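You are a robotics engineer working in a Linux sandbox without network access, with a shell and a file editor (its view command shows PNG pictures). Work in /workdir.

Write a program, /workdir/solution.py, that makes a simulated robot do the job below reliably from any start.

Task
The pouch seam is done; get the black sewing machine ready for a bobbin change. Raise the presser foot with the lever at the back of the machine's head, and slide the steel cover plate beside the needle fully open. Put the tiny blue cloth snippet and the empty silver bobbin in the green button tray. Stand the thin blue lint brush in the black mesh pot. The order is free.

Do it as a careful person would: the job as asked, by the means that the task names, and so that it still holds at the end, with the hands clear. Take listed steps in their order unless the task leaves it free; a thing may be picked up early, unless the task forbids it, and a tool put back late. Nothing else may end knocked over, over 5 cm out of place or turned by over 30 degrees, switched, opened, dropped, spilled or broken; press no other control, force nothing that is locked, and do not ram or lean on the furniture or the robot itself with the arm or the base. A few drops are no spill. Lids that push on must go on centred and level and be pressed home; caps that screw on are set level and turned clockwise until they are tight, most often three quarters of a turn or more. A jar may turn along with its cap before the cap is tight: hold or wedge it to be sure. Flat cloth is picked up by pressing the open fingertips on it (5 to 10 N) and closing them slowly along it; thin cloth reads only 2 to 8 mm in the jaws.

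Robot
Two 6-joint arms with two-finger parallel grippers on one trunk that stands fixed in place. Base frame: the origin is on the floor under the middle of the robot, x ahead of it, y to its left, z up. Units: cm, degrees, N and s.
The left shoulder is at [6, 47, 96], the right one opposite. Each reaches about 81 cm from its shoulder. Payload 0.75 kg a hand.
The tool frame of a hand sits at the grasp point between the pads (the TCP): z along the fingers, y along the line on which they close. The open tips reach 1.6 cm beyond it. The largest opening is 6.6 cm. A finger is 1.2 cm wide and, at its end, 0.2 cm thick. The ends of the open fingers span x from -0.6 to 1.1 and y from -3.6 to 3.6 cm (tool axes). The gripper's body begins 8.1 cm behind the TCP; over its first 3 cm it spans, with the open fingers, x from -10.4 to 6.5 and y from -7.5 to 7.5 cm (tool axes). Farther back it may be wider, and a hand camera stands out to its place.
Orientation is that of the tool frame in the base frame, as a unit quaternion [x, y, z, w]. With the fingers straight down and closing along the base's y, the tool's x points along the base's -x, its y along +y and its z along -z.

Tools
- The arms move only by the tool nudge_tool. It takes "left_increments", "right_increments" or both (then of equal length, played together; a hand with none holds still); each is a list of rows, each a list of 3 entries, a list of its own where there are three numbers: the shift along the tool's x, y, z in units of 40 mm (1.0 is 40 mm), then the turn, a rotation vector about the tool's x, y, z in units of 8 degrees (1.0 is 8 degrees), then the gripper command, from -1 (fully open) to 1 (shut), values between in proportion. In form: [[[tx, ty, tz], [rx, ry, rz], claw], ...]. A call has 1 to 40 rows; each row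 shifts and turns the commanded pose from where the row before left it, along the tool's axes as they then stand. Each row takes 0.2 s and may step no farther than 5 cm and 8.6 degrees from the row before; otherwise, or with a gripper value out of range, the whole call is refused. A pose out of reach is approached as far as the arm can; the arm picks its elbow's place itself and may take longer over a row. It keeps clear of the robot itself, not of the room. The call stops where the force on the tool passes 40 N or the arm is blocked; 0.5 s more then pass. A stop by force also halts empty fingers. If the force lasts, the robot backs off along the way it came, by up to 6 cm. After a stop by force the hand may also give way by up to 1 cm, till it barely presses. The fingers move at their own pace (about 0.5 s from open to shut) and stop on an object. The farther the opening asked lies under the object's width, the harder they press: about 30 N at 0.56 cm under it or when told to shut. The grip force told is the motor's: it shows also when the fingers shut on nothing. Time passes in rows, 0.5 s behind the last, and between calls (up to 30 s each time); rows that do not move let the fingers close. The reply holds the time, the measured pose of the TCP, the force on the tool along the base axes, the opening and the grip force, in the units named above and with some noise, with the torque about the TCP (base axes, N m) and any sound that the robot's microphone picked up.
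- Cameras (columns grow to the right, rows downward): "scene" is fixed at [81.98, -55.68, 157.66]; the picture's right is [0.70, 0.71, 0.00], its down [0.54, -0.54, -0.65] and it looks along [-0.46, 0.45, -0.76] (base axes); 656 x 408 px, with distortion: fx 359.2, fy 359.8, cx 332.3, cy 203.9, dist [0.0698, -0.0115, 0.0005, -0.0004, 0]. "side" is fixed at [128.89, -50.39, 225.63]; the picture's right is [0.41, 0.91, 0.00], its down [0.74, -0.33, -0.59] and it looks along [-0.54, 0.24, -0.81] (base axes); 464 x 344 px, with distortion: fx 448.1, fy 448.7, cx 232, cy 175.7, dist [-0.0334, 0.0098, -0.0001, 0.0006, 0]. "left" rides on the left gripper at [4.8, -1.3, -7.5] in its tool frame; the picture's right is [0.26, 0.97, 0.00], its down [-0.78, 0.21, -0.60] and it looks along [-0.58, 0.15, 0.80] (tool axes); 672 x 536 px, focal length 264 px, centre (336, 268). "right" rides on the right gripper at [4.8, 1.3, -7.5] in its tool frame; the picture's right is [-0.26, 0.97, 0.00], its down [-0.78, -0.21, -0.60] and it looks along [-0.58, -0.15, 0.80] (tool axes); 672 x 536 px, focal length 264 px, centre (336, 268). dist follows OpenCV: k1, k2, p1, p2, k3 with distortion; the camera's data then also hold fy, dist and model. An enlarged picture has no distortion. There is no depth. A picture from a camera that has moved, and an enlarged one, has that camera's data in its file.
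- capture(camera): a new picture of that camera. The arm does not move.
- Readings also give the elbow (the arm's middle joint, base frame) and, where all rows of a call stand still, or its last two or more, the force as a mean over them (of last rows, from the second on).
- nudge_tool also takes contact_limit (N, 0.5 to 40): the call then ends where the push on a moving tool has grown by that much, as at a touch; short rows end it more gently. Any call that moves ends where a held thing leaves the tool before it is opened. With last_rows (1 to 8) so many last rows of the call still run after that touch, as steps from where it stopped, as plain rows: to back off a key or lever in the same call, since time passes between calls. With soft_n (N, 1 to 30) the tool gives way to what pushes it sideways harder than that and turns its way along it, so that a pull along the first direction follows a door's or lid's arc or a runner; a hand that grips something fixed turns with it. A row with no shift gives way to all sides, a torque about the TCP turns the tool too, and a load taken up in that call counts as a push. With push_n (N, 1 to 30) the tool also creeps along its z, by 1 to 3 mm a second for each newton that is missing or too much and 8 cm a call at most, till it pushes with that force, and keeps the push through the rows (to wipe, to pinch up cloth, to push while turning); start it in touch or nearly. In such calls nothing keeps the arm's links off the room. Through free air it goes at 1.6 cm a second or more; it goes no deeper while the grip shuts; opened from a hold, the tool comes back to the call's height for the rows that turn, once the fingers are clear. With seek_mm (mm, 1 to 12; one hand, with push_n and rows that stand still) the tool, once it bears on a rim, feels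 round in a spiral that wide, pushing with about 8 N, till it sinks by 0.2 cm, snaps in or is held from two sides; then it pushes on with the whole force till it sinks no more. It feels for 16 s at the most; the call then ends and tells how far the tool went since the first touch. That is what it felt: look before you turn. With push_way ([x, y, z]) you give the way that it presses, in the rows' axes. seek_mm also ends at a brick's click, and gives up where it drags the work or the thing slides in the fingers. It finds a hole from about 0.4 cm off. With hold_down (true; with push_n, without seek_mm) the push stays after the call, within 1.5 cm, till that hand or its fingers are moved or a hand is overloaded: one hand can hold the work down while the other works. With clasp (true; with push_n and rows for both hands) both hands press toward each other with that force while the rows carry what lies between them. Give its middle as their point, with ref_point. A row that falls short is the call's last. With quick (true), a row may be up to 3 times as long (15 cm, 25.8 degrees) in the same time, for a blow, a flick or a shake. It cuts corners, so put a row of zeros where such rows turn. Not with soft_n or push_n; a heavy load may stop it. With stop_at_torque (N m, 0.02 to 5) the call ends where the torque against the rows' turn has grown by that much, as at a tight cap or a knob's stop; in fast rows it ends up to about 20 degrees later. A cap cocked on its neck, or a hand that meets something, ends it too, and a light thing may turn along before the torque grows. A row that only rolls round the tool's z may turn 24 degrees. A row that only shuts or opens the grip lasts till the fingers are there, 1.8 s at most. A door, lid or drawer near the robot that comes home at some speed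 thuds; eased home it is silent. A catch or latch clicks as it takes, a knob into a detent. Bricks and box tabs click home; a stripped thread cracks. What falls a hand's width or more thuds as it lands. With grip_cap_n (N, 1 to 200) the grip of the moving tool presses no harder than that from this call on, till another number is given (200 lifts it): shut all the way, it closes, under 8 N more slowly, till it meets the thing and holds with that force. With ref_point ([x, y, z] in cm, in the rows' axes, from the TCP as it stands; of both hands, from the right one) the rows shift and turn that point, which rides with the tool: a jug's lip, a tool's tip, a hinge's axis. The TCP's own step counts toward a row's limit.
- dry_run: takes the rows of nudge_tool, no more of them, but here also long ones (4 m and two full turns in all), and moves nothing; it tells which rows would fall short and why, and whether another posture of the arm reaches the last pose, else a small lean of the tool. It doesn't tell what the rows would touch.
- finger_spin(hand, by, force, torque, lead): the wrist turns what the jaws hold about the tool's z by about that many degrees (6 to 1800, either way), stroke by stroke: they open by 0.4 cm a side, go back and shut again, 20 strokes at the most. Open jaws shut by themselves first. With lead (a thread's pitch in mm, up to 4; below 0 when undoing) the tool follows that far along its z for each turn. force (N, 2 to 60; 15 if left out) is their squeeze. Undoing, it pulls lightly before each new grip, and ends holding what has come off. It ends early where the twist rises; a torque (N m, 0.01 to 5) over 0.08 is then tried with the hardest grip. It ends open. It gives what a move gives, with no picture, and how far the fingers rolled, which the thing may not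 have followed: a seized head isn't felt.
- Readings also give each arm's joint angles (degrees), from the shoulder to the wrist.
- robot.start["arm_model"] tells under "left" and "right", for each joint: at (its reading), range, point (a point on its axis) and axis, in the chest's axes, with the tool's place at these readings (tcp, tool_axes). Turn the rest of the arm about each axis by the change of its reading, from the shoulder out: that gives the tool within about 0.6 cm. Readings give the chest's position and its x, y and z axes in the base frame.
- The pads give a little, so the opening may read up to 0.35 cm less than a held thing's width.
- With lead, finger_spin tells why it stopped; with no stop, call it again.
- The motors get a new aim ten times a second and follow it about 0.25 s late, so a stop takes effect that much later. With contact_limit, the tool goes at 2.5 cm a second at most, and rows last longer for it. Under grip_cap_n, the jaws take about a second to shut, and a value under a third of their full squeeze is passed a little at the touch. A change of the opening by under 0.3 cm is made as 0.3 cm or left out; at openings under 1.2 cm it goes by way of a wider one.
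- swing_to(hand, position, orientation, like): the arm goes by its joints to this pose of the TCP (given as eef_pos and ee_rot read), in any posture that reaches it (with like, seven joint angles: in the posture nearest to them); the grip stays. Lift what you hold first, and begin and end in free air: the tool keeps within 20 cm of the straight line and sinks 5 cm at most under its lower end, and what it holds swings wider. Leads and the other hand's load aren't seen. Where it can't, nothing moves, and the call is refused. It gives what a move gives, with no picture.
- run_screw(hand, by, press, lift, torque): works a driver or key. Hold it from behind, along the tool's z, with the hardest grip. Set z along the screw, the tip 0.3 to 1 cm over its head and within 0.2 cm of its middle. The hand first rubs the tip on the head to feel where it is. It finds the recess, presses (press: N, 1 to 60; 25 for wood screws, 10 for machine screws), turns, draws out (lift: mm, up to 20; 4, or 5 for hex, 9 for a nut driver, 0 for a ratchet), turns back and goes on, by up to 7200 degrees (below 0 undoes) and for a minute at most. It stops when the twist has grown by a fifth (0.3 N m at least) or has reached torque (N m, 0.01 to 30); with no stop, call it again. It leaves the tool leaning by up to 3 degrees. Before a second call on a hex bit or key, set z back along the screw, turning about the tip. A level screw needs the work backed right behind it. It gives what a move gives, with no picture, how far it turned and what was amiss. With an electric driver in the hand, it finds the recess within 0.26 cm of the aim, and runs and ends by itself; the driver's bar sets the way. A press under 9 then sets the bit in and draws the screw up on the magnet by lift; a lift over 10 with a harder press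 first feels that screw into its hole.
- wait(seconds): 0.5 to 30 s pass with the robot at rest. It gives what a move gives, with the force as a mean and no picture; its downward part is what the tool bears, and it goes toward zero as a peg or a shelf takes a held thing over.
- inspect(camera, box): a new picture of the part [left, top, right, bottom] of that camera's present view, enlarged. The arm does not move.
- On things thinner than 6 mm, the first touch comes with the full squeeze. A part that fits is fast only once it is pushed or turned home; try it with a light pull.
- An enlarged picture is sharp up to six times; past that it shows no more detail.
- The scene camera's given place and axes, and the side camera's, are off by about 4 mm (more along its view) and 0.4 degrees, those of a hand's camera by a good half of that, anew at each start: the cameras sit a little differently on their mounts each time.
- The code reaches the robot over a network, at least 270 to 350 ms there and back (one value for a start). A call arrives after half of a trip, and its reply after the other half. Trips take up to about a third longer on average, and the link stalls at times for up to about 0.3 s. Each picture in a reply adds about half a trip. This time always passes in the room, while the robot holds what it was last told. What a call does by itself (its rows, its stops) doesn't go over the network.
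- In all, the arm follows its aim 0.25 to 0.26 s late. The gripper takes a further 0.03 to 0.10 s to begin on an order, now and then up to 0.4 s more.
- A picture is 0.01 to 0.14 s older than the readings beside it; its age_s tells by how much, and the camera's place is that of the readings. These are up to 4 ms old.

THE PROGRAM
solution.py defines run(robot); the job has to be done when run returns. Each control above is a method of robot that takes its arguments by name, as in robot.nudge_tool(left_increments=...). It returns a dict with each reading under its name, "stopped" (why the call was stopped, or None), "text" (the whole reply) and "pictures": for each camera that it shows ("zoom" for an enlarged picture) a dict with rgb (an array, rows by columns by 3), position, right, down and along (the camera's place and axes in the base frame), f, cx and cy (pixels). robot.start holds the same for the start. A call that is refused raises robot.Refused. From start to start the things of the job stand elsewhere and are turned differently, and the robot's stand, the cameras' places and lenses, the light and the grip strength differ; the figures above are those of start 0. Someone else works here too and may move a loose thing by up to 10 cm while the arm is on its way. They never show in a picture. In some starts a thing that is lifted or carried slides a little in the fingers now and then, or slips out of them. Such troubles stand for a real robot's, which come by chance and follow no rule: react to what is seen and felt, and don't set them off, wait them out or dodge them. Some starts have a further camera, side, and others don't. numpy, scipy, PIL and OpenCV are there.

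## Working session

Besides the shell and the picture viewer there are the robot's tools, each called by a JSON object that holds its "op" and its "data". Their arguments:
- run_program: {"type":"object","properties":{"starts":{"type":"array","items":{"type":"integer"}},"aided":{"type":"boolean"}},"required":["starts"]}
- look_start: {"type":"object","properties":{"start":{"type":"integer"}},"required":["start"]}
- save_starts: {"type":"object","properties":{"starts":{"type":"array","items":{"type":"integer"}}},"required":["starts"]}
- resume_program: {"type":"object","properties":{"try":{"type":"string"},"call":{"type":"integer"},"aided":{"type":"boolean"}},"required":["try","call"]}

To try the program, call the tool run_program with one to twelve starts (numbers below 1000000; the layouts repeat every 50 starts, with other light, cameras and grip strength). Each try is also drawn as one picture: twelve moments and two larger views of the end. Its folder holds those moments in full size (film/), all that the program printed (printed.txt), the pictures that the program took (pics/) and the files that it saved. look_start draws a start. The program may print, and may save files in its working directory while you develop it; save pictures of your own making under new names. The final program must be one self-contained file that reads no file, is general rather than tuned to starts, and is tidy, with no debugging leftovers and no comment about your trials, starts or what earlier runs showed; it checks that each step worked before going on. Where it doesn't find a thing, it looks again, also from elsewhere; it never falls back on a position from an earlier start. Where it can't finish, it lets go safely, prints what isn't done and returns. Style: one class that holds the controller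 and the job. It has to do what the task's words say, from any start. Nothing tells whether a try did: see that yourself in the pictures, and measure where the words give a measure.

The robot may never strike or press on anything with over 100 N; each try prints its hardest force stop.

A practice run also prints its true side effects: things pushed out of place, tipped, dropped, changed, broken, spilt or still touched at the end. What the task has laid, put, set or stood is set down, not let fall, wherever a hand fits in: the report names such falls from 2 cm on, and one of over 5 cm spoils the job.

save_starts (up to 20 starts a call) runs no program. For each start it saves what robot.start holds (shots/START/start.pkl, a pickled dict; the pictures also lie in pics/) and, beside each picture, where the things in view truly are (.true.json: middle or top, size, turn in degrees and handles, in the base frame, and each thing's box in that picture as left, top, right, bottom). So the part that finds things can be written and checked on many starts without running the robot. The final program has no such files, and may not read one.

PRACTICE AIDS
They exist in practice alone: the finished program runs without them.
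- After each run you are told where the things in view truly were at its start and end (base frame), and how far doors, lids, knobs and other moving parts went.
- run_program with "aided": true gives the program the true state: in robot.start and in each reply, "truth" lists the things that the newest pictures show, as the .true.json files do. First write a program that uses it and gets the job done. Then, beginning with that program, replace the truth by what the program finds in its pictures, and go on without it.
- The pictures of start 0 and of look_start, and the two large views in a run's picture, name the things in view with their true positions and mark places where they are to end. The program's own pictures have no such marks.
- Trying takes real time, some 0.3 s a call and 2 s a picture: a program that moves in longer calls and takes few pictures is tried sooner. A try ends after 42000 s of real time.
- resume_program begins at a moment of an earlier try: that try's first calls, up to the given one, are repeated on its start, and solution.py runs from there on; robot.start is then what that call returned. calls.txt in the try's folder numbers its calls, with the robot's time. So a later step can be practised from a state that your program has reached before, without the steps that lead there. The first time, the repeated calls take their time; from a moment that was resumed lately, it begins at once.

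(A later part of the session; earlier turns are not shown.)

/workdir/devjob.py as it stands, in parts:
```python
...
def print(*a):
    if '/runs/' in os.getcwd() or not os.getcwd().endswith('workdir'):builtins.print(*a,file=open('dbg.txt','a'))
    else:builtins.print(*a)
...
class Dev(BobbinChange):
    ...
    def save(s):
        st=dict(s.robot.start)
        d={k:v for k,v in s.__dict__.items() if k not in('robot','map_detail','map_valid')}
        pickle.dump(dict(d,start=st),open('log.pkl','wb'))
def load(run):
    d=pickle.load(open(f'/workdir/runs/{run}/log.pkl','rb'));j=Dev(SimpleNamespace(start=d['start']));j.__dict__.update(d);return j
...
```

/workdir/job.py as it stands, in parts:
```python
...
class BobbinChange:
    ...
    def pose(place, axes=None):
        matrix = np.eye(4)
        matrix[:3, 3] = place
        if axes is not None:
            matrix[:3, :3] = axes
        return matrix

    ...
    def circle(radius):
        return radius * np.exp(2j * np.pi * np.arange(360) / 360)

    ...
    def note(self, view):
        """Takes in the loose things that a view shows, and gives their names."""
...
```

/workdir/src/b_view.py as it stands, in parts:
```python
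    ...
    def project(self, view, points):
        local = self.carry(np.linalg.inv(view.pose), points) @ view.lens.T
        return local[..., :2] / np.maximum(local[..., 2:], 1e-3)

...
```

```bash
cd /workdir && cat src/d_plan.py src/e_look.py; sed -n 24,40p src/c_find.py
```

```text
    # ------------------------------------------------------------ planning

    def hand_points(self, arm, opening):
        """Points that fill the hand's shape, in its tool frame."""
        half, cube = opening / 2, arm.mount[1, 3]
        parts = [((-8.1, -3.4, 3.4, -7.8, 7.8), (-12, -3.4, 3.4, -7.8, 7.8)),
                 ((-12, -3.6, 3.6, -3.6, 3.6), (-23, -3.6, 3.6, -3.6, 3.6)),
                 ((-8, -10.6, -5, -2.6, 2.6), (-14.5, -10.6, -5, -2.6, 2.6)),
                 ((-7.1, 4.2, 6, cube - 1, cube + 1), (-9, 4.2, 6.6, cube - 1, cube + 1))]
        for side in (1, -1):
            cuts = [(z, low, high, side * half, side * (half + thick))
                    for z, low, high, thick in ((1.6, -0.45, 0.9, 0.25), (-4, -2.5, 2.9, 2.6), (-8, -3, 3, 4))]
            parts += zip(cuts, cuts[1:])
        points = []
        for front, back in parts:
            for z, x0, x1, y0, y1 in np.linspace(front, back, 8 if front[0] > 0 else 4):
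                spacing = 1.0 if z > -8.5 else 2.4
                points += itertools.product(np.linspace(x0, x1, 2 + int((x1 - x0) / spacing)),
                                            np.linspace(y0, y1, 2 + int(abs(y1 - y0) / spacing)), [z])
        return np.array(points)

    def solids(self, but=()):
        """What stands about, as upright shapes: frame, half sides, rounding, top, and whether hollow."""
        solids = [(np.eye(4), (20, 62), 0, 83.5, False), (self.pose([0, -82, 0]), (200, 20), 0, 300, False)]
        for name, thing in self.things.items():
            if name not in but:
                shapes = SHAPES["filled pot" if name == "pot" and self.pot_filled else name]
                solids += [(self.frame(thing) @ self.pose([*middle, 0]), *shape) for middle, *shape in shapes]
        return solids

    def clearance(self, pose, points, solids):
        """The least distance of a hand's points from the solids and, but for the fingertips, from the table."""
        places = self.carry(pose, points)
        least = places[points[:, 2] < -2, 2].min(initial=np.inf) - TOP
        for frame, half, rounding, top, hollow in solids:
            beyond = np.abs((places[:, :2] - frame[:2, 3]) @ frame[:2, :2]) - half
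            aside = np.hypot(*np.maximum(beyond, 0).T) + np.minimum(beyond.max(axis=1), 0) - rounding
            if hollow:
                aside = np.abs(aside + 0.15) - 0.15
            above = places[:, 2] - top
            gaps = np.hypot(np.maximum(aside, 0), np.maximum(above, 0)) + np.minimum(np.maximum(aside, above), 0)
            least = min(least, gaps.min())
        return least

    def strain(self, arm, *poses):
        """How awkward these poses are for the arm; endless if one can't be held well."""
        worst = 0.0
        for pose in poses:
            span = np.linalg.norm(pose[:3, 3] - arm.palm * pose[:3, 2] - arm.shoulder)
            if not 21 < span < self.longest_span:
                return math.inf
            joints = self.motor_joints(arm, pose)
            room = np.minimum(joints - arm.limits[:, 0], arm.limits[:, 1] - joints).min()
            if min(room - 5, joints[4] - 16, 140 - abs(joints[3])) < 0:
                return math.inf
            worst = max(worst, max(0, span - 53) ** 2 / 16 + max(0, 1 - room / 20) + max(0, 2 - joints[4] / 15)
                        + (joints[3] / 140) ** 2 / 2 + (joints[5] / 175) ** 2 / 4)
        return worst

    @staticmethod
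    def option(cost, pose, *further, **details):
        """A way to do something: its cost, its tool pose, and the further poses that it takes."""
        return SimpleNamespace(cost=cost, pose=pose, poses=[pose, *further], **details)

    def best(self, arm, options, points, solids, least, ample=2.0):
        """The cheapest option that the arm holds well with room to spare; None if there is none."""
        for option in options:
            option.cost += self.strain(arm, *option.poses, self.shifted(option.pose, [0, 0, 3]))
        choice, lowest = None, math.inf
        for option in sorted(options, key=lambda option: option.cost):
            if option.cost >= lowest:
                break
            option.room = min(self.clearance(pose, points, solids) for pose in option.poses)
            option.cost += 2.5 * max(0, ample - option.room) ** 2
            if option.room >= least and option.cost < lowest:
                choice, lowest = option, option.cost
        return choice

    def crossing(self, arm, start, goal):
        """Poses from one to another, evenly in the joints and in height."""
        first, last = self.motor_joints(arm, start), self.motor_joints(arm, goal)
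        count = 1 + int(max(np.abs(last - first).max() / 6, np.linalg.norm(goal[:3, 3] - start[:3, 3]) / 2))
        path = []
        for share in np.linspace(0, 1, count + 1):
            pose = self.true_pose(arm, self.links(arm, first + share * (last - first))[2])
            pose[2, 3] = start[2, 3] + share * (goal[2, 3] - start[2, 3])
            path.append(pose)
        return path[:-1] + [goal]

    def route(self, arm, start, goal, points, solids):
        """The lowest way up, across and down that keeps well clear of everything."""
        def raised(pose):
            lifts = [self.shifted(pose, [0, 0, lift]) for lift in (0, 1.5, 3, 5, 8, 12, 17, 24)]
            return [lifted for lifted in lifts if self.clearance(lifted, points, solids) > 2]

        def within(pose):
            return np.linalg.norm(pose[:3, 3] - arm.palm * pose[:3, 2] - arm.shoulder) < self.longest_span + 1

        ends = [(first, last) for first in filter(within, raised(start)) for last in filter(within, raised(goal))]
        for first, last in sorted(ends, key=lambda pair: pair[0][2, 3] + pair[1][2, 3] + abs(pair[0][2, 3] - pair[1][2, 3]) / 4):
            path = self.crossing(arm, first, last)
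            if all(within(pose) and self.clearance(pose, points, solids) > 1.8 for pose in path):
                return path
        return None

    def outline(self, arm, opening):
        """Points of a hand and of what it holds."""
        points = self.hand_points(arm, opening)
        return points if self.held is None or arm is self.left else np.r_[points, self.held.points]

    def travel(self, arm, goal):
        """Brings the hand to a pose by a way that keeps clear of everything; False if it didn't get there."""
        points, start = self.outline(arm, max(arm.opening, self.width(arm))), self.where(arm)
        solids = [solid for solid in self.solids() + [(np.eye(4), (200, 200), 0, TOP, False)]
                  if self.clearance(self.shifted(start, [0, 0, 40]), points, [solid]) > 2]
        paths = [self.route(arm, start, goal, points, solids)]
        if paths[0] is None:
            way = self.stance(*WAYPOINT[arm.name])
            paths = [self.route(arm, *leg, points, solids) for leg in ((start, way), (way, goal))]
        if any(path is None for path in paths):
            return False
        for path in paths:
            if not (self.settle(arm, path[0], within=0.5, step=2.0, tries=3)
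                    and self.glide(arm, *path[1:], step=3.5 if self.held is None else 2.0)):
                return False
        arrived = self.settle(arm, goal, within=0.5, step=1.5, tries=3)
        arm.excess[:] = 0
        return arrived

    def stance(self, place, *angles):
        return self.pose(place, self.pointing(*angles))

    def bearing(self, arm, place):
        return self.heading(np.subtract(place[:2], arm.shoulder[:2]))

    # ------------------------------------------------------ looking around

    def park(self, arm):
        """Takes a hand out of the way, and out of the scene camera's view."""
        stances = [self.stance(*WAYPOINT[arm.name]), self.stance(*PARKED[arm.name])]
        for _ in range(3):
            if self.distance(arm, stances[1]) < 4:
                break
            if "machine" not in self.things or self.travel(arm, stances[0]):
                self.swing(arm, *stances)
            else:
                self.settle(arm, self.where(arm) @ self.pose([0, 0, -4]), within=0.8)

    def take_turn(self, arm):
        """Leaves the room over the table to one arm."""
        self.park(self.left if arm is self.right else self.right)

    def look_closely(self, camera, point, radius):
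        """An enlarged view of the room round a point."""
        plain = self.plain_view(camera)
        size = np.array(plain.rgb.shape[1::-1])
        tile = size * np.clip(2 * radius * plain.lens[0, 0] / np.linalg.norm(point - plain.pose[:3, 3]) / size[1], 1 / 6, 1)
        corner = np.clip(self.project(plain, point) - tile / 2, 0, size - tile)
        return self.shoot(camera, [*corner, *(corner + tile)])

    def hand_view(self, arm):
        view = self.shoot(arm.name)
        self.locate(view)
        return view

    def survey(self, shift):
        """Maps the table, and finds the true places of the hands, the machine and the loose things."""
        views = [self.overview()]
        self.map_detail, self.map_valid = self.grain(views[0], self.grid)
        for arm in (self.left, self.right):
            self.swing(arm, self.stance(*WAYPOINT[arm.name]))
            for stance in OUTLOOKS[arm.name]:
                self.swing(arm, self.shifted(self.stance(*stance), shift))
                views.append(self.hand_view(arm))
            self.park(arm)
        for view in views[1:]:
            view.pose = self.camera_pose(self.arms[view.camera], view.read)
        machine = self.see_machine(views)
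        if machine is None or min(len(arm.fixes) for arm in self.arms.values()) < 3:
            return False
        self.things["machine"] = machine
        self.note(views[0])
        return True

    def outlook(self, arm, target, heading):
        """The best pose from which a hand sees a point from close by, looking about this way."""
        options = [self.option((swerve / 50) ** 2 + abs(lean - 15) / 30 + (far - 15) / 6,
                               self.stance(target, heading + swerve, lean) @ self.pose([-1, 0, -far]), arm=arm)
                   for swerve in range(-75, 76, 25) for lean in (15, 25, 35, 45) for far in (15, 21)]
        sight = np.linspace(arm.mount[:3, 3], [1, 0, 9], 12)
        return self.best(arm, options, np.r_[self.outline(arm, FULL_OPENING), sight], self.solids(), 2.0)

    def view_from(self, arm, pose):
        """A hand's view from a pose; None if it can't get there."""
        self.take_turn(arm)
        if self.held is None:
            arm.opening = FULL_OPENING
        return self.hand_view(arm) if self.travel(arm, pose) else None

    def look_at(self, name, aside=0):
        """A close view of a thing's last place; None if there is none to be had."""
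        target = np.array([*self.things[name].place, TOP + (7 if name == "pot" else 1)])
        choice = self.outlook(self.right, target, self.bearing(self.right, target) + aside)
        return choice and self.view_from(self.right, choice.pose)

    def overview(self):
        """The scene camera's view of the table, with both hands out of its way."""
        self.park(self.left)
        self.park(self.right)
        return self.mosaic("scene")

    def search(self, name):
        """Looks over the whole table until a thing turns up."""
        return name in self.note(self.overview()) or any(
            name in self.note(self.view_from(self.right, self.stance(*stance))) for stance in SWEEP)

    def find(self, name):
        """A thing as it lies now, seen from close by; None if it is nowhere to be seen."""
        searches = 0
        for aside in (0, 50, -50, 0, 50):
            known = self.things.get(name)
            if known is not None and name in self.note(self.look_at(name, aside)):
                if np.linalg.norm(self.things[name].place - known.place) < 4:
                    return self.things[name]
            elif known is None or aside <= 0:
                searches += 1
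                if searches > 2 or not self.search(name):
                    break
        return None

    def has_moved(self, name):
        """Whether a thing or its neighbours have left their places; None if the cameras don't show it from where they are."""
        before = {known: thing.place for known, thing in self.things.items()}
        seen = self.note(self.look_closely("scene", np.array([*before[name], TOP + 3]), 18)) | self.note(self.shoot("right"))
        for known, place in before.items():
            if known not in self.things or np.linalg.norm(self.things[known].place - place) > (1.2 if known == name else 2.5):
                return True
        return False if name in seen else None
        return radius * np.exp(2j * np.pi * np.arange(360) / 360)

    @staticmethod
    def peaks(score, grid, least, apart):
        """Places where a score stands out, the best first."""
        tops = np.argwhere((score > least) & (score >= cv2.dilate(score, np.ones((int(apart / grid.cell) | 1,) * 2))))
        return [(grid.low + cell * grid.cell, score[tuple(cell)])
                for cell in sorted(tops, key=lambda cell: -score[tuple(cell)])]

    def colours(self, view, points):
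        """Logarithms of the colours at which a view shows these points."""
        pixels = self.project(view, points).reshape(1, -1, 2).astype(np.float32)
        return np.log(cv2.remap(view.rgb, pixels, None, cv2.INTER_LINEAR)[0] + 4.0)

    def ring(self, view, place, radius, height):
        line = self.circle(radius)[::5]
        return self.colours(view, np.c_[place[0] + line.real, place[1] + line.imag, np.full(len(line), height)])
```

```bash
cd /workdir && cat src/f_job.py
```

```text
    # --------------------------------------------------------- the machine

    def at_machine(self, place, axes, point):
        """The tool pose that puts a point of the hand at a place of the machine."""
        return self.frame(self.things["machine"]) @ self.pose(place, axes) @ self.pose(-point)

    def lever_pose(self, angle):
        paddle = LEVER_PIVOT + self.turn("y", angle) @ (LEVER_PADDLE - LEVER_PIVOT)
        return self.at_machine(paddle, self.pointing(0, 55), PAD)

    def lever_angle(self):
        """The lever's angle, if its paddle is between the left pads."""
        pads = self.carry(np.linalg.inv(self.frame(self.things["machine"])) @ self.where(self.left), PAD)
        now, down = pads - LEVER_PIVOT, LEVER_PADDLE - LEVER_PIVOT
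        return self.heading([-now[2], -now[0]]) - self.heading([-down[2], -down[0]])

    def pinch_lever(self, angle):
        """Closes the left fingers where the paddle is at this angle; True if it is there."""
        arm, grip = self.left, self.lever_pose(angle)
        self.settle(arm, grip @ self.pose([0, 0, -4]), within=0.3)
        self.settle(arm, grip)
        return 0.8 < self.jaws(arm, 0) < 1.5

    def leave_lever(self):
        self.ease_off(self.left)
        self.say(self.left, "eased")
        self.jaws(self.left, 3.0)
        self.say(self.left, "let go")
        self.glide(self.left, self.where(self.left) @ self.pose([0, 0, -4.5]))

    def swing_lever(self):
        """Draws the pinched paddle along its arc until it meets its stop."""
        for _ in range(18):
            angle = self.lever_angle()
            step = 12 if angle < LEVER_SWING - 22 else 5
            self.glide(self.left, self.lever_pose(angle + step / 2), self.lever_pose(angle + step), step=0.5)
            self.debug("lever", self.lever_angle(), np.linalg.norm(self.reading["left_force"]))
            stalled = angle > LEVER_SWING - 8 and self.lever_angle() < angle + 2
            pressed = self.lever_angle() > LEVER_SWING - 3 and np.linalg.norm(self.reading["left_force"]) > 30
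            if stalled or pressed or self.width(self.left) < 0.4:
                break

    def raise_foot(self):
        arm = self.left
        self.take_turn(arm)
        arm.opening = 3.0
        if not self.travel(arm, self.lever_pose(40) @ self.pose([0, 0, -7])):
            return False
        for angle in (0, 0, 25, 50):
            if self.pinch_lever(angle):
                self.swing_lever()
                self.leave_lever()
                if self.pinch_lever(LEVER_SWING):
                    self.leave_lever()
                    return True
            self.leave_lever()
        return False

    def plate_travel(self):
        """How far the cover plate stands open; None if no hand can see it."""
        target = self.carry(self.frame(self.things["machine"]), [0, -2.5, BED_TOP])
        for heading in (40, 90, 0):
            choices = [self.outlook(arm, target, heading) for arm in self.arms.values()]
            choice = min(filter(None, choices), key=lambda choice: choice.cost, default=None)
            view = choice and self.view_from(choice.arm, choice.pose)
            travel = view and self.see_plate(view)
            if travel is not None:
                return travel
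        return None

    def plate_touch(self, arm, along, like=None):
        """The best pose with a shut fingertip on the plate's track, turned little against another."""
        options = []
        for angles in itertools.product(range(-10, 111, 10), range(10, 46, 5), range(-180, 180, 15)):
            axes = self.pointing(*angles)
            cost = angles[1] / 90 if like is None else 2 * np.sum((axes - like[:3, :3]) ** 2)
            if cost < 2:
                corner = TIP - [TIP_HALF * np.sign(axes[2, 0]), 0, 0]
                options.append(self.option(cost, self.at_machine([0.6, along, BED_TOP], axes, corner)))
        return self.best(arm, options, self.hand_points(arm, 0), self.solids(), 0.5, 2.5)

    def plate_stroke(self, travel):
        """With which arm and between which poses to draw the plate out, or part of the way where room is short."""
        start, rest = min(-1.6, 1.6 - travel), PLATE_TRAVEL - travel + 1.0
        strokes = []
        for arm in self.arms.values():
            first = self.plate_touch(arm, start)
            for length, cost in ((rest, 0), (min(rest, 3.4), 2)):
                last = first and self.plate_touch(arm, start - length, first.pose)
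                if last is not None:
                    strokes.append(self.option(cost + first.cost + last.cost, first.pose, last.pose, arm=arm, length=length))
        return min(strokes, key=lambda stroke: stroke.cost, default=None)

    def press_down(self, arm, force):
        return {"push_n": force, "push_way": (-self.read_pose(arm)[2, :3]).tolist()}

    def draw_plate(self, stroke, force):
        """Presses the shut fingertips on the plate and draws them along its track."""
        arm, (first, last) = stroke.arm, stroke.poses
        self.debug("stroke", arm.name, stroke.cost, stroke.length, force)
        self.take_turn(arm)
        arm.opening = 0
        if not self.travel(arm, self.shifted(self.between(first, last, 2.5 / stroke.length), [0, 0, 3.5])):
            return
        if self.settle(arm, self.shifted(first, [0, 0, 1.0]), within=0.2):
            self.settle(arm, self.shifted(first, [0, 0, 0.1]), within=0.15, tries=2)
            self.jaws(arm, *[0] * 6, **self.press_down(arm, force))
            self.say(arm, "press %s" % first[:3, 3])
            for share in (0.3, 0.6, 0.9, 1, 1, 1):
                goal = self.between(first, last, share)
                goal[2, 3] = self.where(arm)[2, 3]
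                if self.distance(arm, goal) > 0.3:
                    self.glide(arm, goal, step=0.3, **self.press_down(arm, force))
            self.say(arm, "drag %s" % last[:3, 3])
        self.settle(arm, self.shifted(self.where(arm), [0, 0, 3]), within=0.6)

    def open_plate(self):
        travel, force = 0.0, 12
        for _ in range(6):
            stroke = self.plate_stroke(travel)
            if stroke is None:
                break
            self.draw_plate(stroke, force)
            before, travel = travel, self.plate_travel()
            if travel is None:
                break
            if travel > PLATE_TRAVEL - 0.25:
                return True
            if travel < before + stroke.length - 1:
                force = min(force + 6, 28)
        return False

    # ------------------------------------------------- taking and carrying

    def grip_pose(self, place, axes, level, opening=0.0, point=PINCH):
        """The tool pose with a point of the jaws over a place and its lowest fingertip at a level."""
        pose = self.pose([*place, 0], axes) @ self.pose(-point)
        lowest = TIP - np.sign(axes[2]) * [TIP_HALF, opening / 2, 0]
        return self.shifted(pose, [0, 0, level - self.carry(pose, lowest)[2]])

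    def best_grip(self, name, options, least=-0.1):
        """The best of these grips; those like one that has missed count as worse."""
        for option in options:
            option.cost += sum(np.all(np.less(self.gap(option.pose, pose), (2, 12))) for pose in self.missed)
        return self.best(self.right, options, self.hand_points(self.right, OPENING[name]), self.solids(but=[name]), least, 1.5)

    def holds(self, name):
        low, high = HELD_WIDTH[name]
        return low < self.width(self.right) < high

    def has_lost(self):
        """Whether what was held is surely gone; thin cloth may still hang in jaws that read as shut."""
        return self.held.name != "snippet" and not self.holds(self.held.name)

    def lower_to(self, pose):
        """Brings the right hand straight down to a pose; False if something is in the way."""
        return (self.settle(self.right, self.shifted(pose, [0, 0, 1.5]), within=0.15)
                and self.settle(self.right, pose, within=0.15, tries=3))

    @staticmethod
    def cloth_point(axes):
        """The point of the fingertips to set on cloth: their middle, or nearer their low corners if they lean."""
        return TIP - [np.clip(2 * axes[2, 0], -0.5, 0.5), 0, 0]

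    def cloth_miss(self):
        """The level shift that would bring the pressed fingertips onto the cloth that shows between them."""
        view, pose = self.shoot("right"), self.where(self.right)
        point = self.carry(pose, self.cloth_point(pose))
        point[2] = self.carry(pose, TIP)[2] - TIP_HALF * abs(pose[2, 0]) + 0.1
        across, steps = np.cross(pose[:3, 1], [0, 0, 1]), np.linspace(-1.2, 1.2, 49)
        pixels = self.project(view, [[point + step * across + along * pose[:3, 1] for step in steps]
                                     for along in np.linspace(-0.7, 0.7, 8)])
        blue = cv2.remap(self.blueness(view.rgb).astype(np.float32), pixels.astype(np.float32), None, cv2.INTER_LINEAR)
        return across * (blue * steps).sum() / max(blue.sum(), 20)

    def pinch_cloth(self):
        """Presses the fingertips on the snippet, anew if they came down on its edge, and draws them together."""
        arm = self.right
        for tries_left in (2, 1, 0):
            self.jaws(arm, *[arm.opening] * 5, **self.press_down(arm, 5))
            miss = self.cloth_miss()
            self.say(arm, "press miss %s" % miss)
            if np.linalg.norm(miss) < max(0.22, 0.55 - abs(self.where(arm)[2, 0])) or not tries_left:
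                break
            pose = self.shifted(self.where(arm), miss - [0, 0, 0.05])
            self.settle(arm, self.shifted(self.where(arm), [0, 0, 4]), within=0.8)
            self.lower_to(pose)
        self.jaws(arm, *np.linspace(arm.opening, 0, 8), 0, 0, 0, grip_cap_n=CLOTH_SQUEEZE, **self.press_down(arm, 5))

    def pick(self, name, grip, points):
        """Takes a thing and lifts it; False if it has been moved meanwhile or doesn't come along."""
        arm, place = self.right, self.things[name].place
        arm.opening = OPENING[name]
        self.debug("grip", name, grip.pose[2, :3], grip.cost, grip.room, place)
        if not self.travel(arm, self.shifted(grip.pose, [0, 0, 4])) or self.has_moved(name):
            return False
        pose = self.shifted(grip.pose, [*(self.things[name].place - place), 0])
        self.missed.append(pose)
        if not self.lower_to(pose):
            self.say(arm, "BLOCKED %s" % pose[:3, 3])
            self.ease_off(arm)
            self.settle(arm, self.shifted(pose, [0, 0, 4]), within=0.8)
            return False
        self.say(arm, "at %s" % pose[:3, 3])
        if name == "snippet":
            self.pinch_cloth()
        else:
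            self.jaws(arm, 0)
        self.say(arm, "shut")
        if self.holds(name):
            self.held = SimpleNamespace(name=name, points=points, origin=pose)
            self.settle(arm, self.shifted(pose, [0, 0, 3]), within=0.8, step=0.6)
            self.say(arm, "lifted")
        if self.held is None or self.has_lost():
            self.release(name)
            return False
        self.missed.clear()
        del self.things[name]
        return True

    def release(self, name, backward=False):
        """Opens the fingers and draws them away, upward or along their own line."""
        arm, self.held = self.right, None
        self.debug("excess", arm.excess)
        self.ease_off(arm)
        self.say(arm, "eased")
        if name == "snippet":
            self.jaws(arm, 0, 0, 0, grip_cap_n=CLOTH_SQUEEZE / 2)
            self.jaws(arm, *np.repeat([0.55, 0.9, 1.3], 3))
        self.jaws(arm, OPENING[name] - 0.4, grip_cap_n=FULL_SQUEEZE)
        here = self.where(arm)
        self.settle(arm, here @ self.pose([0, 0, -RETREAT]) if backward else self.shifted(here, [0, 0, 4]), within=0.8)

    def put_back(self):
        """Sets what is held down where it was taken."""
        arm, held = self.right, self.held
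        if not self.has_lost():
            self.travel(arm, self.shifted(held.origin, [0, 0, 3]))
            self.settle(arm, self.shifted(held.origin, [0, 0, 0.2]), within=0.2)
        self.release(held.name)

    def deliver(self, vessel, plan, height):
        """Lowers what is held into a vessel, by the spot that a plan gives; None if that fails."""
        arm = self.right
        for _ in range(5):
            spot = plan()
            if spot is None:
                break
            self.debug("spot", vessel, spot.cost, spot.room, self.things[vessel].place)
            above = self.shifted(spot.pose, [0, 0, height])
            arrived = self.travel(arm, above)
            if self.has_lost():
                self.say(arm, "LOST")
                break
            moved = self.has_moved(vessel)
            self.say(arm, "over %s %s" % (arrived, moved))
            if moved is None and self.find(vessel) is None:
                break
            if arrived and moved is False:
                self.settle(arm, spot.pose, within=0.25, step=1.0, tries=3)
                if self.distance(arm, spot.pose) < 1.6 and not self.has_moved(vessel):
                    self.say(arm, "down")
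                    return spot
                self.settle(arm, above, within=0.6)
        self.put_back()
        return None

    # ------------------------------------------------------------ the tray

    def tray_spot(self, name, up=None):
        """How to hold the hand to set a thing down in the tray, if it may be with this way in the hand up."""
        arm, tray = self.right, self.things["tray"]
        options = []
        for cell in np.ndindex(5, 5):
            offset = self.turn("z", tray.yaw)[:2, :2] @ (np.array(cell) - 2) * 1.1
            place = tray.place + offset
            colours = np.concatenate([self.ring(tray.view, place, radius, BUTTON_TOP) for radius in (0.5, 1.0)])
            cost = colours.std(axis=0).mean() if name == "bobbin" else 0
            cost += np.sum(offset ** 2) / 12 + 3 * sum(np.linalg.norm(offset - other) < 2.2 for other in self.tray_spots)
            for swerve, lean, drop in itertools.product((0, -20, 20), range(0, 61, 10), (0.4, 1.0, 1.5)):
                axes = self.pointing(self.bearing(arm, place) + swerve, lean)
                tipping = 0 if up is None else 7 * np.linalg.norm(axes[2] - up)
                options.append(self.option(cost + lean / 45 + 2 * drop + tipping,
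                                           self.grip_pose(place, axes, BUTTON_TOP + drop), offset=offset))
        return self.best(arm, options, self.hand_points(arm, 3.0), self.solids(but=[name]), 0.2, 1.5)

    def snippet_grip(self):
        """The grip on the snippet, closing along it if there is room."""
        snippet, options = self.things["snippet"], []
        for turn, lean in itertools.product(range(0, 360, 10), range(-30, 61, 5)):
            axes = self.pointing(snippet.yaw + turn, lean)
            pose = self.grip_pose(snippet.place, axes, TOP + 0.05, point=self.cloth_point(axes))
            options.append(self.option(abs(lean) / 45 + 6 * abs(math.cos(math.radians(turn))), pose))
        return self.best_grip("snippet", options)

    def bobbin_grip(self):
        """The grip on the bobbin, if it may be at the lean that the tray will need."""
        spot, options = self.tray_spot("bobbin"), []
        for heading, bank, lean in itertools.product(range(0, 360, 15), (0, -12, 12, -22, 22), range(-30, 56, 5)):
            axes = self.turn("z", heading) @ self.turn("x", bank) @ self.pointing(0, lean)
            tipping = 0 if spot is None else 5 * np.linalg.norm(axes[2] - spot.pose[2, :3])
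            pose = self.grip_pose(self.things["bobbin"].place, axes, TOP + (0.05 if bank else 0.2), OPENING["bobbin"] - 0.6)
            options.append(self.option(abs(lean) / 90 + abs(bank) / 10 + tipping, pose))
        return self.best_grip("bobbin", options)

    def stow(self, name):
        """Puts the snippet or the bobbin in the tray."""
        points = TIP + np.array(list(itertools.product((-1, 1), (-1, 1), (-0.5, 0.6))))
        for _ in range(7):
            tray = self.find("tray")
            if tray is None:
                return False
            if self.in_tray(name):
                del self.tray_before[name]
                return True
            if self.find(name) is None:
                return any("tray" in self.note(self.look_at("tray", aside)) and self.in_tray(name) for aside in (50, -50))
            grip = self.bobbin_grip() if name == "bobbin" else self.snippet_grip()
            if grip is None:
                return False
            picked = self.pick(name, grip, points)
            self.tray_before[name] = tray
            if picked:
                spot = self.deliver("tray", partial(self.tray_spot, name, grip.pose[2, :3] if name == "bobbin" else None), 4)
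                if spot is not None:
                    self.release(name)
                    self.tray_spots.append(spot.offset)
        return False

    # ------------------------------------------------------------ the brush

    def lying(self, brush):
        return self.frame(brush, TOP + BRUSH_HEIGHT / 2)

    def brush_grip(self, along, lean, roll, skew=0, bank=0):
        """A grip across the brush, with the brush's pose in the hand once the jaws have squared it."""
        spot = self.lying(self.things["brush"]) @ self.pose([along, 0, 0], self.turn("z", skew))
        axes = spot[:3, :3] @ self.turn("x", bank) @ self.pointing(180, lean, roll)
        pose = self.grip_pose(spot[:2, 3], axes, TOP + (0.05 if bank else 0.12), OPENING["brush"] - 0.6)
        return self.option(abs(lean) / 45 + abs(skew) / 15 + abs(bank) / 10, pose,
                           hold=np.linalg.inv(pose) @ spot @ self.pose([-along, 0, 0]), layout=None)

    def brush_points(self, frame):
        return self.carry(frame, [[along, 0, 0] for along in np.linspace(-BRUSH_LENGTH / 2, BRUSH_LENGTH / 2, 16)])

    def pot_spot(self, hold):
        """How to hold the hand to stand the brush on the pot's floor, bristles up."""
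        arm, pot = self.right, self.things["pot"]
        options = []
        for swerve, tilt in itertools.product(range(-105, 106, 15), (-10, 0, 10, 20)):
            standing = self.turn("z", self.bearing(arm, pot.place) + swerve) @ self.turn("y", -90 - tilt)
            brush = self.pose([*pot.place, POT_FLOOR + 4.6], standing) @ self.pose([BRUSH_LENGTH / 2 - 4.5, 0, 0])
            pose = brush @ np.linalg.inv(hold)
            options.append(self.option(abs(tilt) / 20, pose, self.shifted(pose, [0, 0, POT_HEIGHT + 2]),
                                       pose @ self.pose([0, 0, -RETREAT])))
        return self.best(arm, options, self.hand_points(arm, OPENING["brush"]), self.solids(but=["brush"]), 0.8)

    def standing_holds(self):
        """The ways to hold the brush near its bristles that let it be stood in the pot, each with its cost."""
        holds = []
        for along, lean, roll in itertools.product((4.6, 3.0), range(-10, 51, 10), (0, 180)):
            grip = self.brush_grip(along, lean, roll)
            spot = self.pot_spot(grip.hold)
            if spot is not None:
                holds.append((grip.hold, grip.cost + spot.cost + (4.6 - along) / 3))
        return holds

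    def standing_grip(self, brush, holds):
        """The best grip that takes a brush lying thus in one of these holds."""
        options = [self.option(cost, self.lying(brush) @ np.linalg.inv(hold), hold=hold, layout=None) for hold, cost in holds]
        return self.best_grip("brush", options, 0.3)

    def free_layouts(self):
        """Free places on the leaf to lay the brush with its bristles toward the arm, the handiest first."""
        machine, layouts = self.frame(self.things["machine"]), []
        walls = [(frame, half, rounding, math.inf, False) for frame, half, rounding, *_ in self.solids(but=["brush"])]
        for x, y, swerve in itertools.product(range(-12, 13, 3), range(-15, 16, 3), range(-90, 91, 30)):
            place = self.carry(machine, [*(LEAF_MIDDLE + [x, y]), 0])[:2]
            layout = SimpleNamespace(place=place, yaw=self.bearing(self.right, place) + 180 + swerve)
            points = self.brush_points(self.frame(layout, TOP))
            room = min(self.clearance(np.eye(4), points, walls),
                       (LEAF_HALF - np.abs(self.carry(np.linalg.inv(machine), points)[:, :2] - LEAF_MIDDLE)).min())
            layout.cost = np.linalg.norm(place - self.things["brush"].place) / 12 + abs(swerve) / 90 + max(0, 4 - room)
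            if room > 2:
                layouts.append(layout)
        return sorted(layouts, key=lambda layout: layout.cost)

    def turning_grip(self, holds):
        """A grip to lay the brush down again, turned so that it can be taken in one of these holds."""
        grips, others = [], self.solids(but=["brush"])
        for along, *angles in itertools.product((0, -2.5, 2.5, -5, 5), range(-40, 41, 10), (0, 180), (0, -25, 25), (0, -15, 15)):
            grip = self.best_grip("brush", [self.brush_grip(along, *angles)])
            if grip is not None and self.clearance(np.eye(4), self.brush_points(grip.pose @ grip.hold), others) > 0.7:
                grip.cost += abs(along) / 4
                grips.append(grip)
        grips, turns = sorted(grips, key=lambda grip: grip.cost)[:60], []
        for layout in self.free_layouts():
            then = self.standing_grip(layout, holds)
            lay = then and self.best_grip("brush", [
                self.option(grip.cost, self.lying(layout) @ np.linalg.inv(grip.hold), grip=grip) for grip in grips], 0.5)
            if lay is not None:
                turns.append(self.option(lay.cost + then.cost + layout.cost, lay.grip.pose, lay.pose,
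                                         hold=lay.grip.hold, layout=layout, room=lay.grip.room))
            if len(turns) == 20:
                break
        return min(turns, key=lambda turn: turn.cost, default=None)

    def brush_stands(self):
        """Whether a hand's view and the scene camera's show the brush in the pot."""
        pot = self.find("pot")
        if pot is None or "brush" in self.things:
            return False
        self.park(self.right)
        return self.in_pot([pot.view, self.look_closely("scene", np.array([*pot.place, TOP + 6]), 12)])

    def stand_brush(self):
        for _ in range(7):
            if self.pot_filled and self.brush_stands():
                return True
            if self.find("pot") is None or self.find("brush") is None:
                return False
            self.pot_filled, holds = False, self.standing_holds()
            grip = self.standing_grip(self.things["brush"], holds) or self.turning_grip(holds)
            if grip is None:
                return False
            if not self.pick("brush", grip, self.brush_points(grip.hold)):
                continue
            if grip.layout is not None:
                self.held.origin = grip.poses[1]
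                self.put_back()
                self.things["brush"] = grip.layout
                continue
            if self.deliver("pot", partial(self.pot_spot, grip.hold), POT_HEIGHT + 2) is not None:
                self.release("brush", backward=True)
            self.pot_filled = True
        return False

    # ------------------------------------------------------------- the job

    def strays(self, names):
        """Which of these things lie on the table after all."""
        for name in names:
            self.things.pop(name, None)
        seen = self.note(self.overview())
        return [name for name in names if name in seen and name in self.note(self.look_at(name))]

    def attempt(self, action, *arguments):
        """What an action gives; None if the robot refuses one of its calls."""
        try:
            return action(*arguments)
        except self.robot.Refused as refusal:
            print("Refused:", refusal)
            return None

    def work(self):
        steps = {"foot": self.raise_foot, "plate": self.open_plate, "snippet": partial(self.stow, "snippet"),
                 "bobbin": partial(self.stow, "bobbin"), "brush": self.stand_brush}
        undone = list(steps)
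        surveyed = any(self.attempt(self.survey, shift) for shift in ([0, 0, 0], [2, -3, 3], [-2, 2, 1]))
        self.debug({name: (thing.place, round(thing.yaw)) for name, thing in self.things.items()})
        for _ in range(3):
            if not (surveyed and undone):
                break
            for name in list(undone):
                if self.attempt(steps[name]):
                    undone.remove(name)
                if self.held is not None:
                    self.attempt(self.put_back)
                self.debug("==", name, name not in undone, self.reading["clock"])
            undone += self.attempt(self.strays, [name for name in OPENING if name not in undone]) or []
            self.longest_span = STRETCHED_SPAN
        for arm in self.arms.values():
            self.attempt(self.park, arm)
        print("Not done: " + "; ".join(STEPS[name] for name in undone) if undone else "All done.")
```

```bash
cd /workdir && cat devjob.py devsol.py build.sh ed.py anom.sh t27.py; ls runs | tail -30
```

```text
import sys,pickle,time,copy
from job import *
import builtins,os
def print(*a):
    if '/runs/' in os.getcwd() or not os.getcwd().endswith('workdir'):builtins.print(*a,file=open('dbg.txt','a'))
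    else:builtins.print(*a)
np.set_printoptions(precision=2,suppress=True,linewidth=200)
class Tap:
    def __init__(s,robot,j):s._r=robot;s._j=j
    def __getattr__(s,n):
        f=getattr(s._r,n)
        if n not in('capture','inspect'):return f
        def g(**k):
            r=f(**k);s._j.truth=r.get('truth');return r
        return g
class Dev(BobbinChange):
    def __init__(s,robot):
        s.log=[];s.moves=[];s.tag='';s.truth=None;super().__init__(Tap(robot,s))
    def shoot(s,camera,box=None):
        v=super().shoot(camera,box);v.tag=s.tag;v.truth=s.truth;v.held=s.held and s.held.name;v.reading={k:x for k,x in s.reading.items() if k not in('pictures','text','truth')}
        if s.tag!='tile':s.log.append(v)
        return v
    def mosaic(s,*a,**k):
        t=s.tag;s.tag='tile';v=super().mosaic(*a,**k);s.tag=t;v.tag='mosaic';v.truth=s.truth;v.held=None;v.reading={k:x for k,x in s.reading.items() if k not in('pictures','text','truth')};s.log.append(v);return v
    def align_finely(s,*a):
        c,sh=super().align_finely(*a);s.share=sh;return c,sh
    def locate(s,v):
        t=time.time();arm=s.arms[v.camera];a=s.true_pose(arm,v.read);ok=super().locate(v);b=s.true_pose(arm,v.read)
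        if not ok or (len(arm.fixes)>5 and np.linalg.norm(b[:3,3]-a[:3,3])>.25):print('  locate',v.camera,len(arm.fixes),ok,round(s.share,2),'moved',b[:3,3]-a[:3,3],round(np.degrees(Rotation.from_matrix(a[:3,:3].T@b[:3,:3]).magnitude()),2))
        return ok
    def send(s,arm,rows,**k):
        slim=lambda:{k:x for k,x in s.reading.items() if k not in('pictures','text','truth','arm_model')}
        r0=slim();ok=super().send(arm,rows,**k);s.moves.append((arm.name,rows,k,r0,slim(),s.tag))
        if not ok:print('  STOP',s.reading['stopped'][:150])
        return ok
    def say(s,arm,t=''):
        l=s.reading;h=arm.name;print(t,'t',l['clock'],'p',s.where(arm)[:3,3],'F',l[h+'_force'],'w',l[h+'_gripper_width'],l[h+'_finger_force'],'q',np.delete(np.round(l[h+'_joint angles']),2),l.get('sound',''))
    def debug(s,*a):
        print(*[np.round(x,2) if isinstance(x,(float,np.floating)) else x for x in a])
    def zoom_at(s,camera,P,z):
        v=s.plain_view(camera);u=s.project(v,np.array(P,float));size=np.array(v.rgb.shape[1::-1]);t=size/z
        c=np.clip(u-t/2,0,size-t);return s.shoot(camera,[*c,*(c+t)])
    def save(s):
        st=dict(s.robot.start)
        d={k:v for k,v in s.__dict__.items() if k not in('robot','map_detail','map_valid')}
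        pickle.dump(dict(d,start=st),open('log.pkl','wb'))
def load(run):
    d=pickle.load(open(f'/workdir/runs/{run}/log.pkl','rb'));j=Dev(SimpleNamespace(start=d['start']));j.__dict__.update(d);return j
class Resumed:
    def __init__(s,robot,start):s._r=robot;s.start=start
    def __getattr__(s,n):return getattr(s._r,n)
def resume(run,robot):
    j=load(run);j.robot=Tap(Resumed(robot,j.robot.start),j);j.reading=robot.start
    m=next(v for v in j.log if v.tag=='mosaic');j.map_detail,j.map_valid=j.grain(m,j.grid)
    j.log=[];j.moves=[];j.tray_spots=[];j.pot_filled=False;j.things={'machine':j.things['machine']};j.note(m)
    return j
def true(j,name):
    return [(t['centre'],t.get('lies_open')) for t in j.truth or [] if t['name']==name]
import sys
sys.path.insert(0,'/workdir')
from devjob import *
def run(robot):
    j=Dev(robot)
    try:
        j.work()
    finally:
        j.save()
cd /workdir; cat src/*.py > job.py
def edit(p,*pairs):
    p='/workdir/src/'+p;s=open(p).read()
    for a,b in pairs:
        if isinstance(a,tuple):
            i=s.index(a[0]);a=s[i:s.index(a[1],i)] if a[1] else s[i:]
        assert s.count(a)==1,(p,a,s.count(a))
        s=s.replace(a,b)
    open(p,'w').write(s)
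for r in runs/$1_*; do echo "## $(basename $r)"; grep -E "^(grip|spot|stroke|plate|BLOCKED|LOST|over False|over True (True|None)|  STOP|  locate.*False|== .* False|in pot)" $r/dbg.txt | sed 's/np.float64//g; s/ F \[/ F[/; s/ q .*//' | cut -c1-110 | tr '\n' '|' ; echo; done
"""replay detections: t27 run t0 t1"""
from td import *
j=load(sys.argv[1]);t0,t1=map(float,sys.argv[2:4])
j.things={'machine':j.things['machine']};j.pot_filled=False;tb=j.tray_before;j.tray_before={}
for i,v in enumerate(j.log):
    t=v.reading['clock']
    if (v.tag!='mosaic' and t<110) or t>t1:continue
    j.held=v.held and SimpleNamespace(name=v.held)
    old={k:x.place for k,x in j.things.items()}
    seen=j.note(v)
    if t>=t0:print(i,v.camera,t,sorted(seen),{k:(old.get(k),x.place,round(float(getattr(x,'score',0)),2)) for k,x in j.things.items() if k not in old or np.linalg.norm(x.place-old[k])>0.5},[k for k in old if k not in j.things])
019_start2
020_start11
020_start12
020_start13
020_start14
020_start15
020_start16
020_start17
020_start19
020_start7
021_start12
021_start14
021_start16
021_start55
021_start60
021_start68
022_start12
023_start12
024_start12
025_start12
026_start110
026_start118
026_start50
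026_start51
026_start53
026_start56
026_start58
026_start62
026_start64
026_start66
```

```bash
cd /workdir && cat td.py; cat t28.py; cat > t29.py <<'E'
from td import *
j=load('026_start58');v=j.log[39]
print(v.camera,v.reading['clock'],v.pose[:3,3],v.held,[(t['name'],t['centre']) for t in v.truth or []])
j.things={'machine':j.things['machine']};j.pot_filled=False;j.tray_before={}
for i,w in enumerate(j.log[:40]):
    if w.tag!='mosaic' and w.reading['clock']<110:continue
    j.held=w.held and SimpleNamespace(name=w.held)
    s=j.note(w)
    if i>=34:print(i,w.camera,s,{k:x.place for k,x in j.things.items()})
from PIL import Image
im=v.rgb.copy()
if 'snippet' in j.things:
    p=j.project(v,[*j.things['snippet'].place,TOP]);cv2.circle(im,tuple(int(a) for a in p),14,(255,0,0),1)
Image.fromarray(im).resize((1008,804)).save('v/a.png')
E
python t29.py; python t27.py 026_start56 250 700
```

```text
from devjob import *
import json,glob
RUNS=['005_start3','005_start8','006_start1','006_start5','006_start6','006_start10','006_start18']
def truth(s):
    T={}
    for f in glob.glob(f'/workdir/shots/{s}/pics/*.true.json'):
        for t in json.load(open(f))['things']: T[t['name']]=t
    return T
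def get(r):
    j=load(r);vs=[v for v in j.log if v.tag in('mosaic','cal')]
    for v in vs:
        if v.read is not None:v.pose=j.camera_pose(j.arms[v.camera],v.read)
    return j,vs,truth(int(r.split('start')[1]))
"""detector statistics on logged views against truth -> v/det.pkl"""
from td import *
import os
from multiprocessing import Pool
NAMES={'tray':'button tray','pot':'pen pot','brush':'lint brush','snippet':'cloth snippet','bobbin':'empty bobbin'}
def one(r):
    j=load(r);out=[]
    m=[t for v in j.log for t in getattr(v,'truth',0) or [] if t['name']=='presser foot']
    if not m:return out
    off=j.things['machine'].place-(np.array(m[0]['centre'][:2])+[1.6,-4.4])
    j.pot_filled=False;j.things={'machine':j.things['machine']}
    g=j.make_grid(WORK_AREA[0],[WORK_AREA[1,0],j.things['machine'].place[1]+9],0.1)
    T={}
    for i,v in enumerate(j.log):
        for t in getattr(v,'truth',0) or []:T[t['name']]=t
        if 0<i<15:continue
        now={t['name'] for t in getattr(v,'truth',0) or []}
        for n in ('tray','pot','brush','snippet'):
            if NAMES[n] not in T or (n in('brush','snippet') and (v.held or T['lint brush']['centre'][2]>77)):continue
            c=np.array(T[NAMES[n]]['centre']);c[:2]+=off
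            d=getattr(j,'see_'+n)(v,g)
            if d is not None and n in('tray','brush'):j.things[n]=d
            way=v.pose[:3,3]-c
            out.append(dict(run=r,i=i,cam=v.camera,name=n,vis=NAMES[n] in now and j.shows(v,c),dist=np.linalg.norm(way),elev=np.degrees(np.arcsin(way[2]/np.linalg.norm(way))),
                err=None if d is None else np.linalg.norm(d.place-c[:2]),score=getattr(d,'score',0),z=c[2]))
    return out
if __name__=='__main__':
    rs=[r for r in sorted(os.listdir('runs')) if r[:3] in sys.argv[1:] and os.path.exists(f'runs/{r}/log.pkl')]
    with Pool(4) as p:R=sum(p.map(one,rs),[])
    pickle.dump(R,open('v/det.pkl','wb'))
    for n in('tray','pot','brush','snippet'):
        for cam in('scene','right'):
            X=[x for x in R if x['name']==n and x['cam']==cam]
            F=[x for x in X if x['err'] is not None]
            bad=[x for x in F if x['err']>1.3 and x['score']>CLEAR_FIT.get(n,-9)]
            print(n,cam,'views',len(X),'visible',sum(x['vis'] for x in X),'found',len(F),'bad',[(x['run'][:3]+x['run'][9:],x['i'],round(float(x['err']),1),round(float(x['score']),2),int(x['dist']),int(x['elev'])) for x in bad][:14])
right 418.5 [ 44.76 -35.08 103.8 ] None [('presser foot lever', [38.0, 15.3, 88.2]), ('slide plate', [45.0, 5.5, 75.9]), ('cloth snippet', [61.2, -7.6, 76.8]), ('button tray', [59.7, -8.9, 77.1]), ('empty bobbin', [58.5, -8.5, 77.1]), ('lint brush', [42.2, -19.7, 76.2]), ('pen pot', [54.5, -34.1, 80.7]), ('pink bobbin', [39.0, -36.6, 76.4]), ('table leaf', [47.9, -20.1, 74.9]), ('button', [56.2, -11.4, 76.4]), ('button', [58.6, -11.6, 76.4]), ('button', [61.5, -12.0, 76.4]), ('button', [56.5, -9.0, 76.4]), ('button', [58.9, -9.2, 76.4]), ('button', [61.0, -9.8, 76.4]), ('button', [59.2, -6.5, 76.4])]
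34 right {'tray'} {'machine': array([44.3, 11.4]), 'tray': array([59.27, -8.19]), 'pot': array([ 54.5, -33.8]), 'brush': array([ 58.62, -23.67]), 'snippet': array([41.56, -7.12]), 'wound bobbin': array([ 38.8, -36.2]), 'bobbin': array([ 55.8, -18.6])}
35 right {'pot', 'tray', 'brush'} {'machine': array([44.3, 11.4]), 'tray': array([59.34, -8.37]), 'pot': array([ 54.5, -33.5]), 'brush': array([ 58.6 , -23.63]), 'snippet': array([41.56, -7.12]), 'wound bobbin': array([ 38.8, -36.2]), 'bobbin': array([ 55.8, -18.6])}
36 right {'pot', 'tray', 'brush'} {'machine': array([44.3, 11.4]), 'tray': array([59.2 , -8.15]), 'pot': array([ 54.5, -33.5]), 'brush': array([ 58.61, -23.69]), 'snippet': array([41.56, -7.12]), 'wound bobbin': array([ 38.8, -36.2]), 'bobbin': array([ 55.8, -18.6])}
37 scene {'pot', 'tray', 'wound bobbin'} {'machine': array([44.3, 11.4]), 'tray': array([59.2 , -8.15]), 'pot': array([ 54.5, -33.5]), 'brush': array([ 58.61, -23.69]), 'snippet': array([41.56, -7.12]), 'wound bobbin': array([ 38.8, -36.2]), 'bobbin': array([ 55.8, -18.6])}
38 right {'brush'} {'machine': array([44.3, 11.4]), 'tray': array([59.2 , -8.15]), 'pot': array([ 54.5, -33.5]), 'brush': array([ 58.43, -23.82]), 'snippet': array([41.56, -7.12]), 'wound bobbin': array([ 38.8, -36.2]), 'bobbin': array([ 55.8, -18.6])}
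39 right {'pot', 'tray', 'snippet'} {'machine': array([44.3, 11.4]), 'tray': array([59.31, -8.38]), 'pot': array([ 54.6, -33.5]), 'brush': array([ 58.43, -23.82]), 'snippet': array([ 47.55, -14.75]), 'wound bobbin': array([ 38.8, -36.2]), 'bobbin': array([ 55.8, -18.6])}
20 right 252.1 ['snippet', 'tray'] {} []
21 scene 263.9 ['tray'] {} []
22 right 263.9 ['tray'] {} []
23 scene 268.9 ['tray'] {} []
24 right 268.9 ['tray'] {} []
25 right 282.9 ['tray'] {} []
26 right 286.2 ['tray'] {} []
27 right 291.2 ['bobbin', 'pot', 'tray'] {} []
28 scene 298.8 ['brush', 'pot', 'tray', 'wound bobbin'] {} []
29 right 298.8 [] {} []
30 scene 313.6 ['tray'] {} []
31 right 313.6 ['tray'] {} []
32 scene 318.7 ['tray'] {} []
33 right 318.7 [] {} []
34 right 329.4 ['tray'] {} []
35 right 335.4 ['brush', 'pot', 'tray'] {} []
36 right 341.9 ['tray'] {} []
37 scene 351.6 ['brush', 'pot', 'tray', 'wound bobbin'] {} []
38 right 366.3 ['tray'] {} []
39 right 373.2 ['pot', 'tray'] {} []
40 scene 382.4 ['brush', 'pot', 'tray', 'wound bobbin'] {} []
41 right 395.8 ['tray'] {} []
42 scene 404.8 ['brush', 'pot', 'tray', 'wound bobbin'] {} []
43 right 418.0 ['brush', 'pot', 'tray'] {} []
44 right 423.4 ['tray'] {} []
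45 scene 432.4 ['brush', 'pot', 'tray', 'wound bobbin'] {} []
46 right 446.7 ['brush', 'tray'] {} []
47 right 454.0 ['pot', 'tray'] {} []
48 scene 462.8 ['brush', 'pot', 'tray', 'wound bobbin'] {} []
49 right 477.2 ['tray'] {} []
50 scene 487.2 ['brush', 'pot', 'tray', 'wound bobbin'] {} []
51 right 498.1 ['brush', 'pot', 'tray'] {} []
52 right 503.7 ['tray'] {} []
53 scene 512.6 ['brush', 'pot', 'tray', 'wound bobbin'] {} []
54 right 528.3 ['brush', 'tray'] {} []
55 right 535.5 ['pot', 'tray'] {} []
56 scene 544.9 ['brush', 'pot', 'tray', 'wound bobbin'] {} []
57 right 559.0 ['tray'] {} []
58 scene 569.1 ['brush', 'pot', 'tray', 'wound bobbin'] {} []
```

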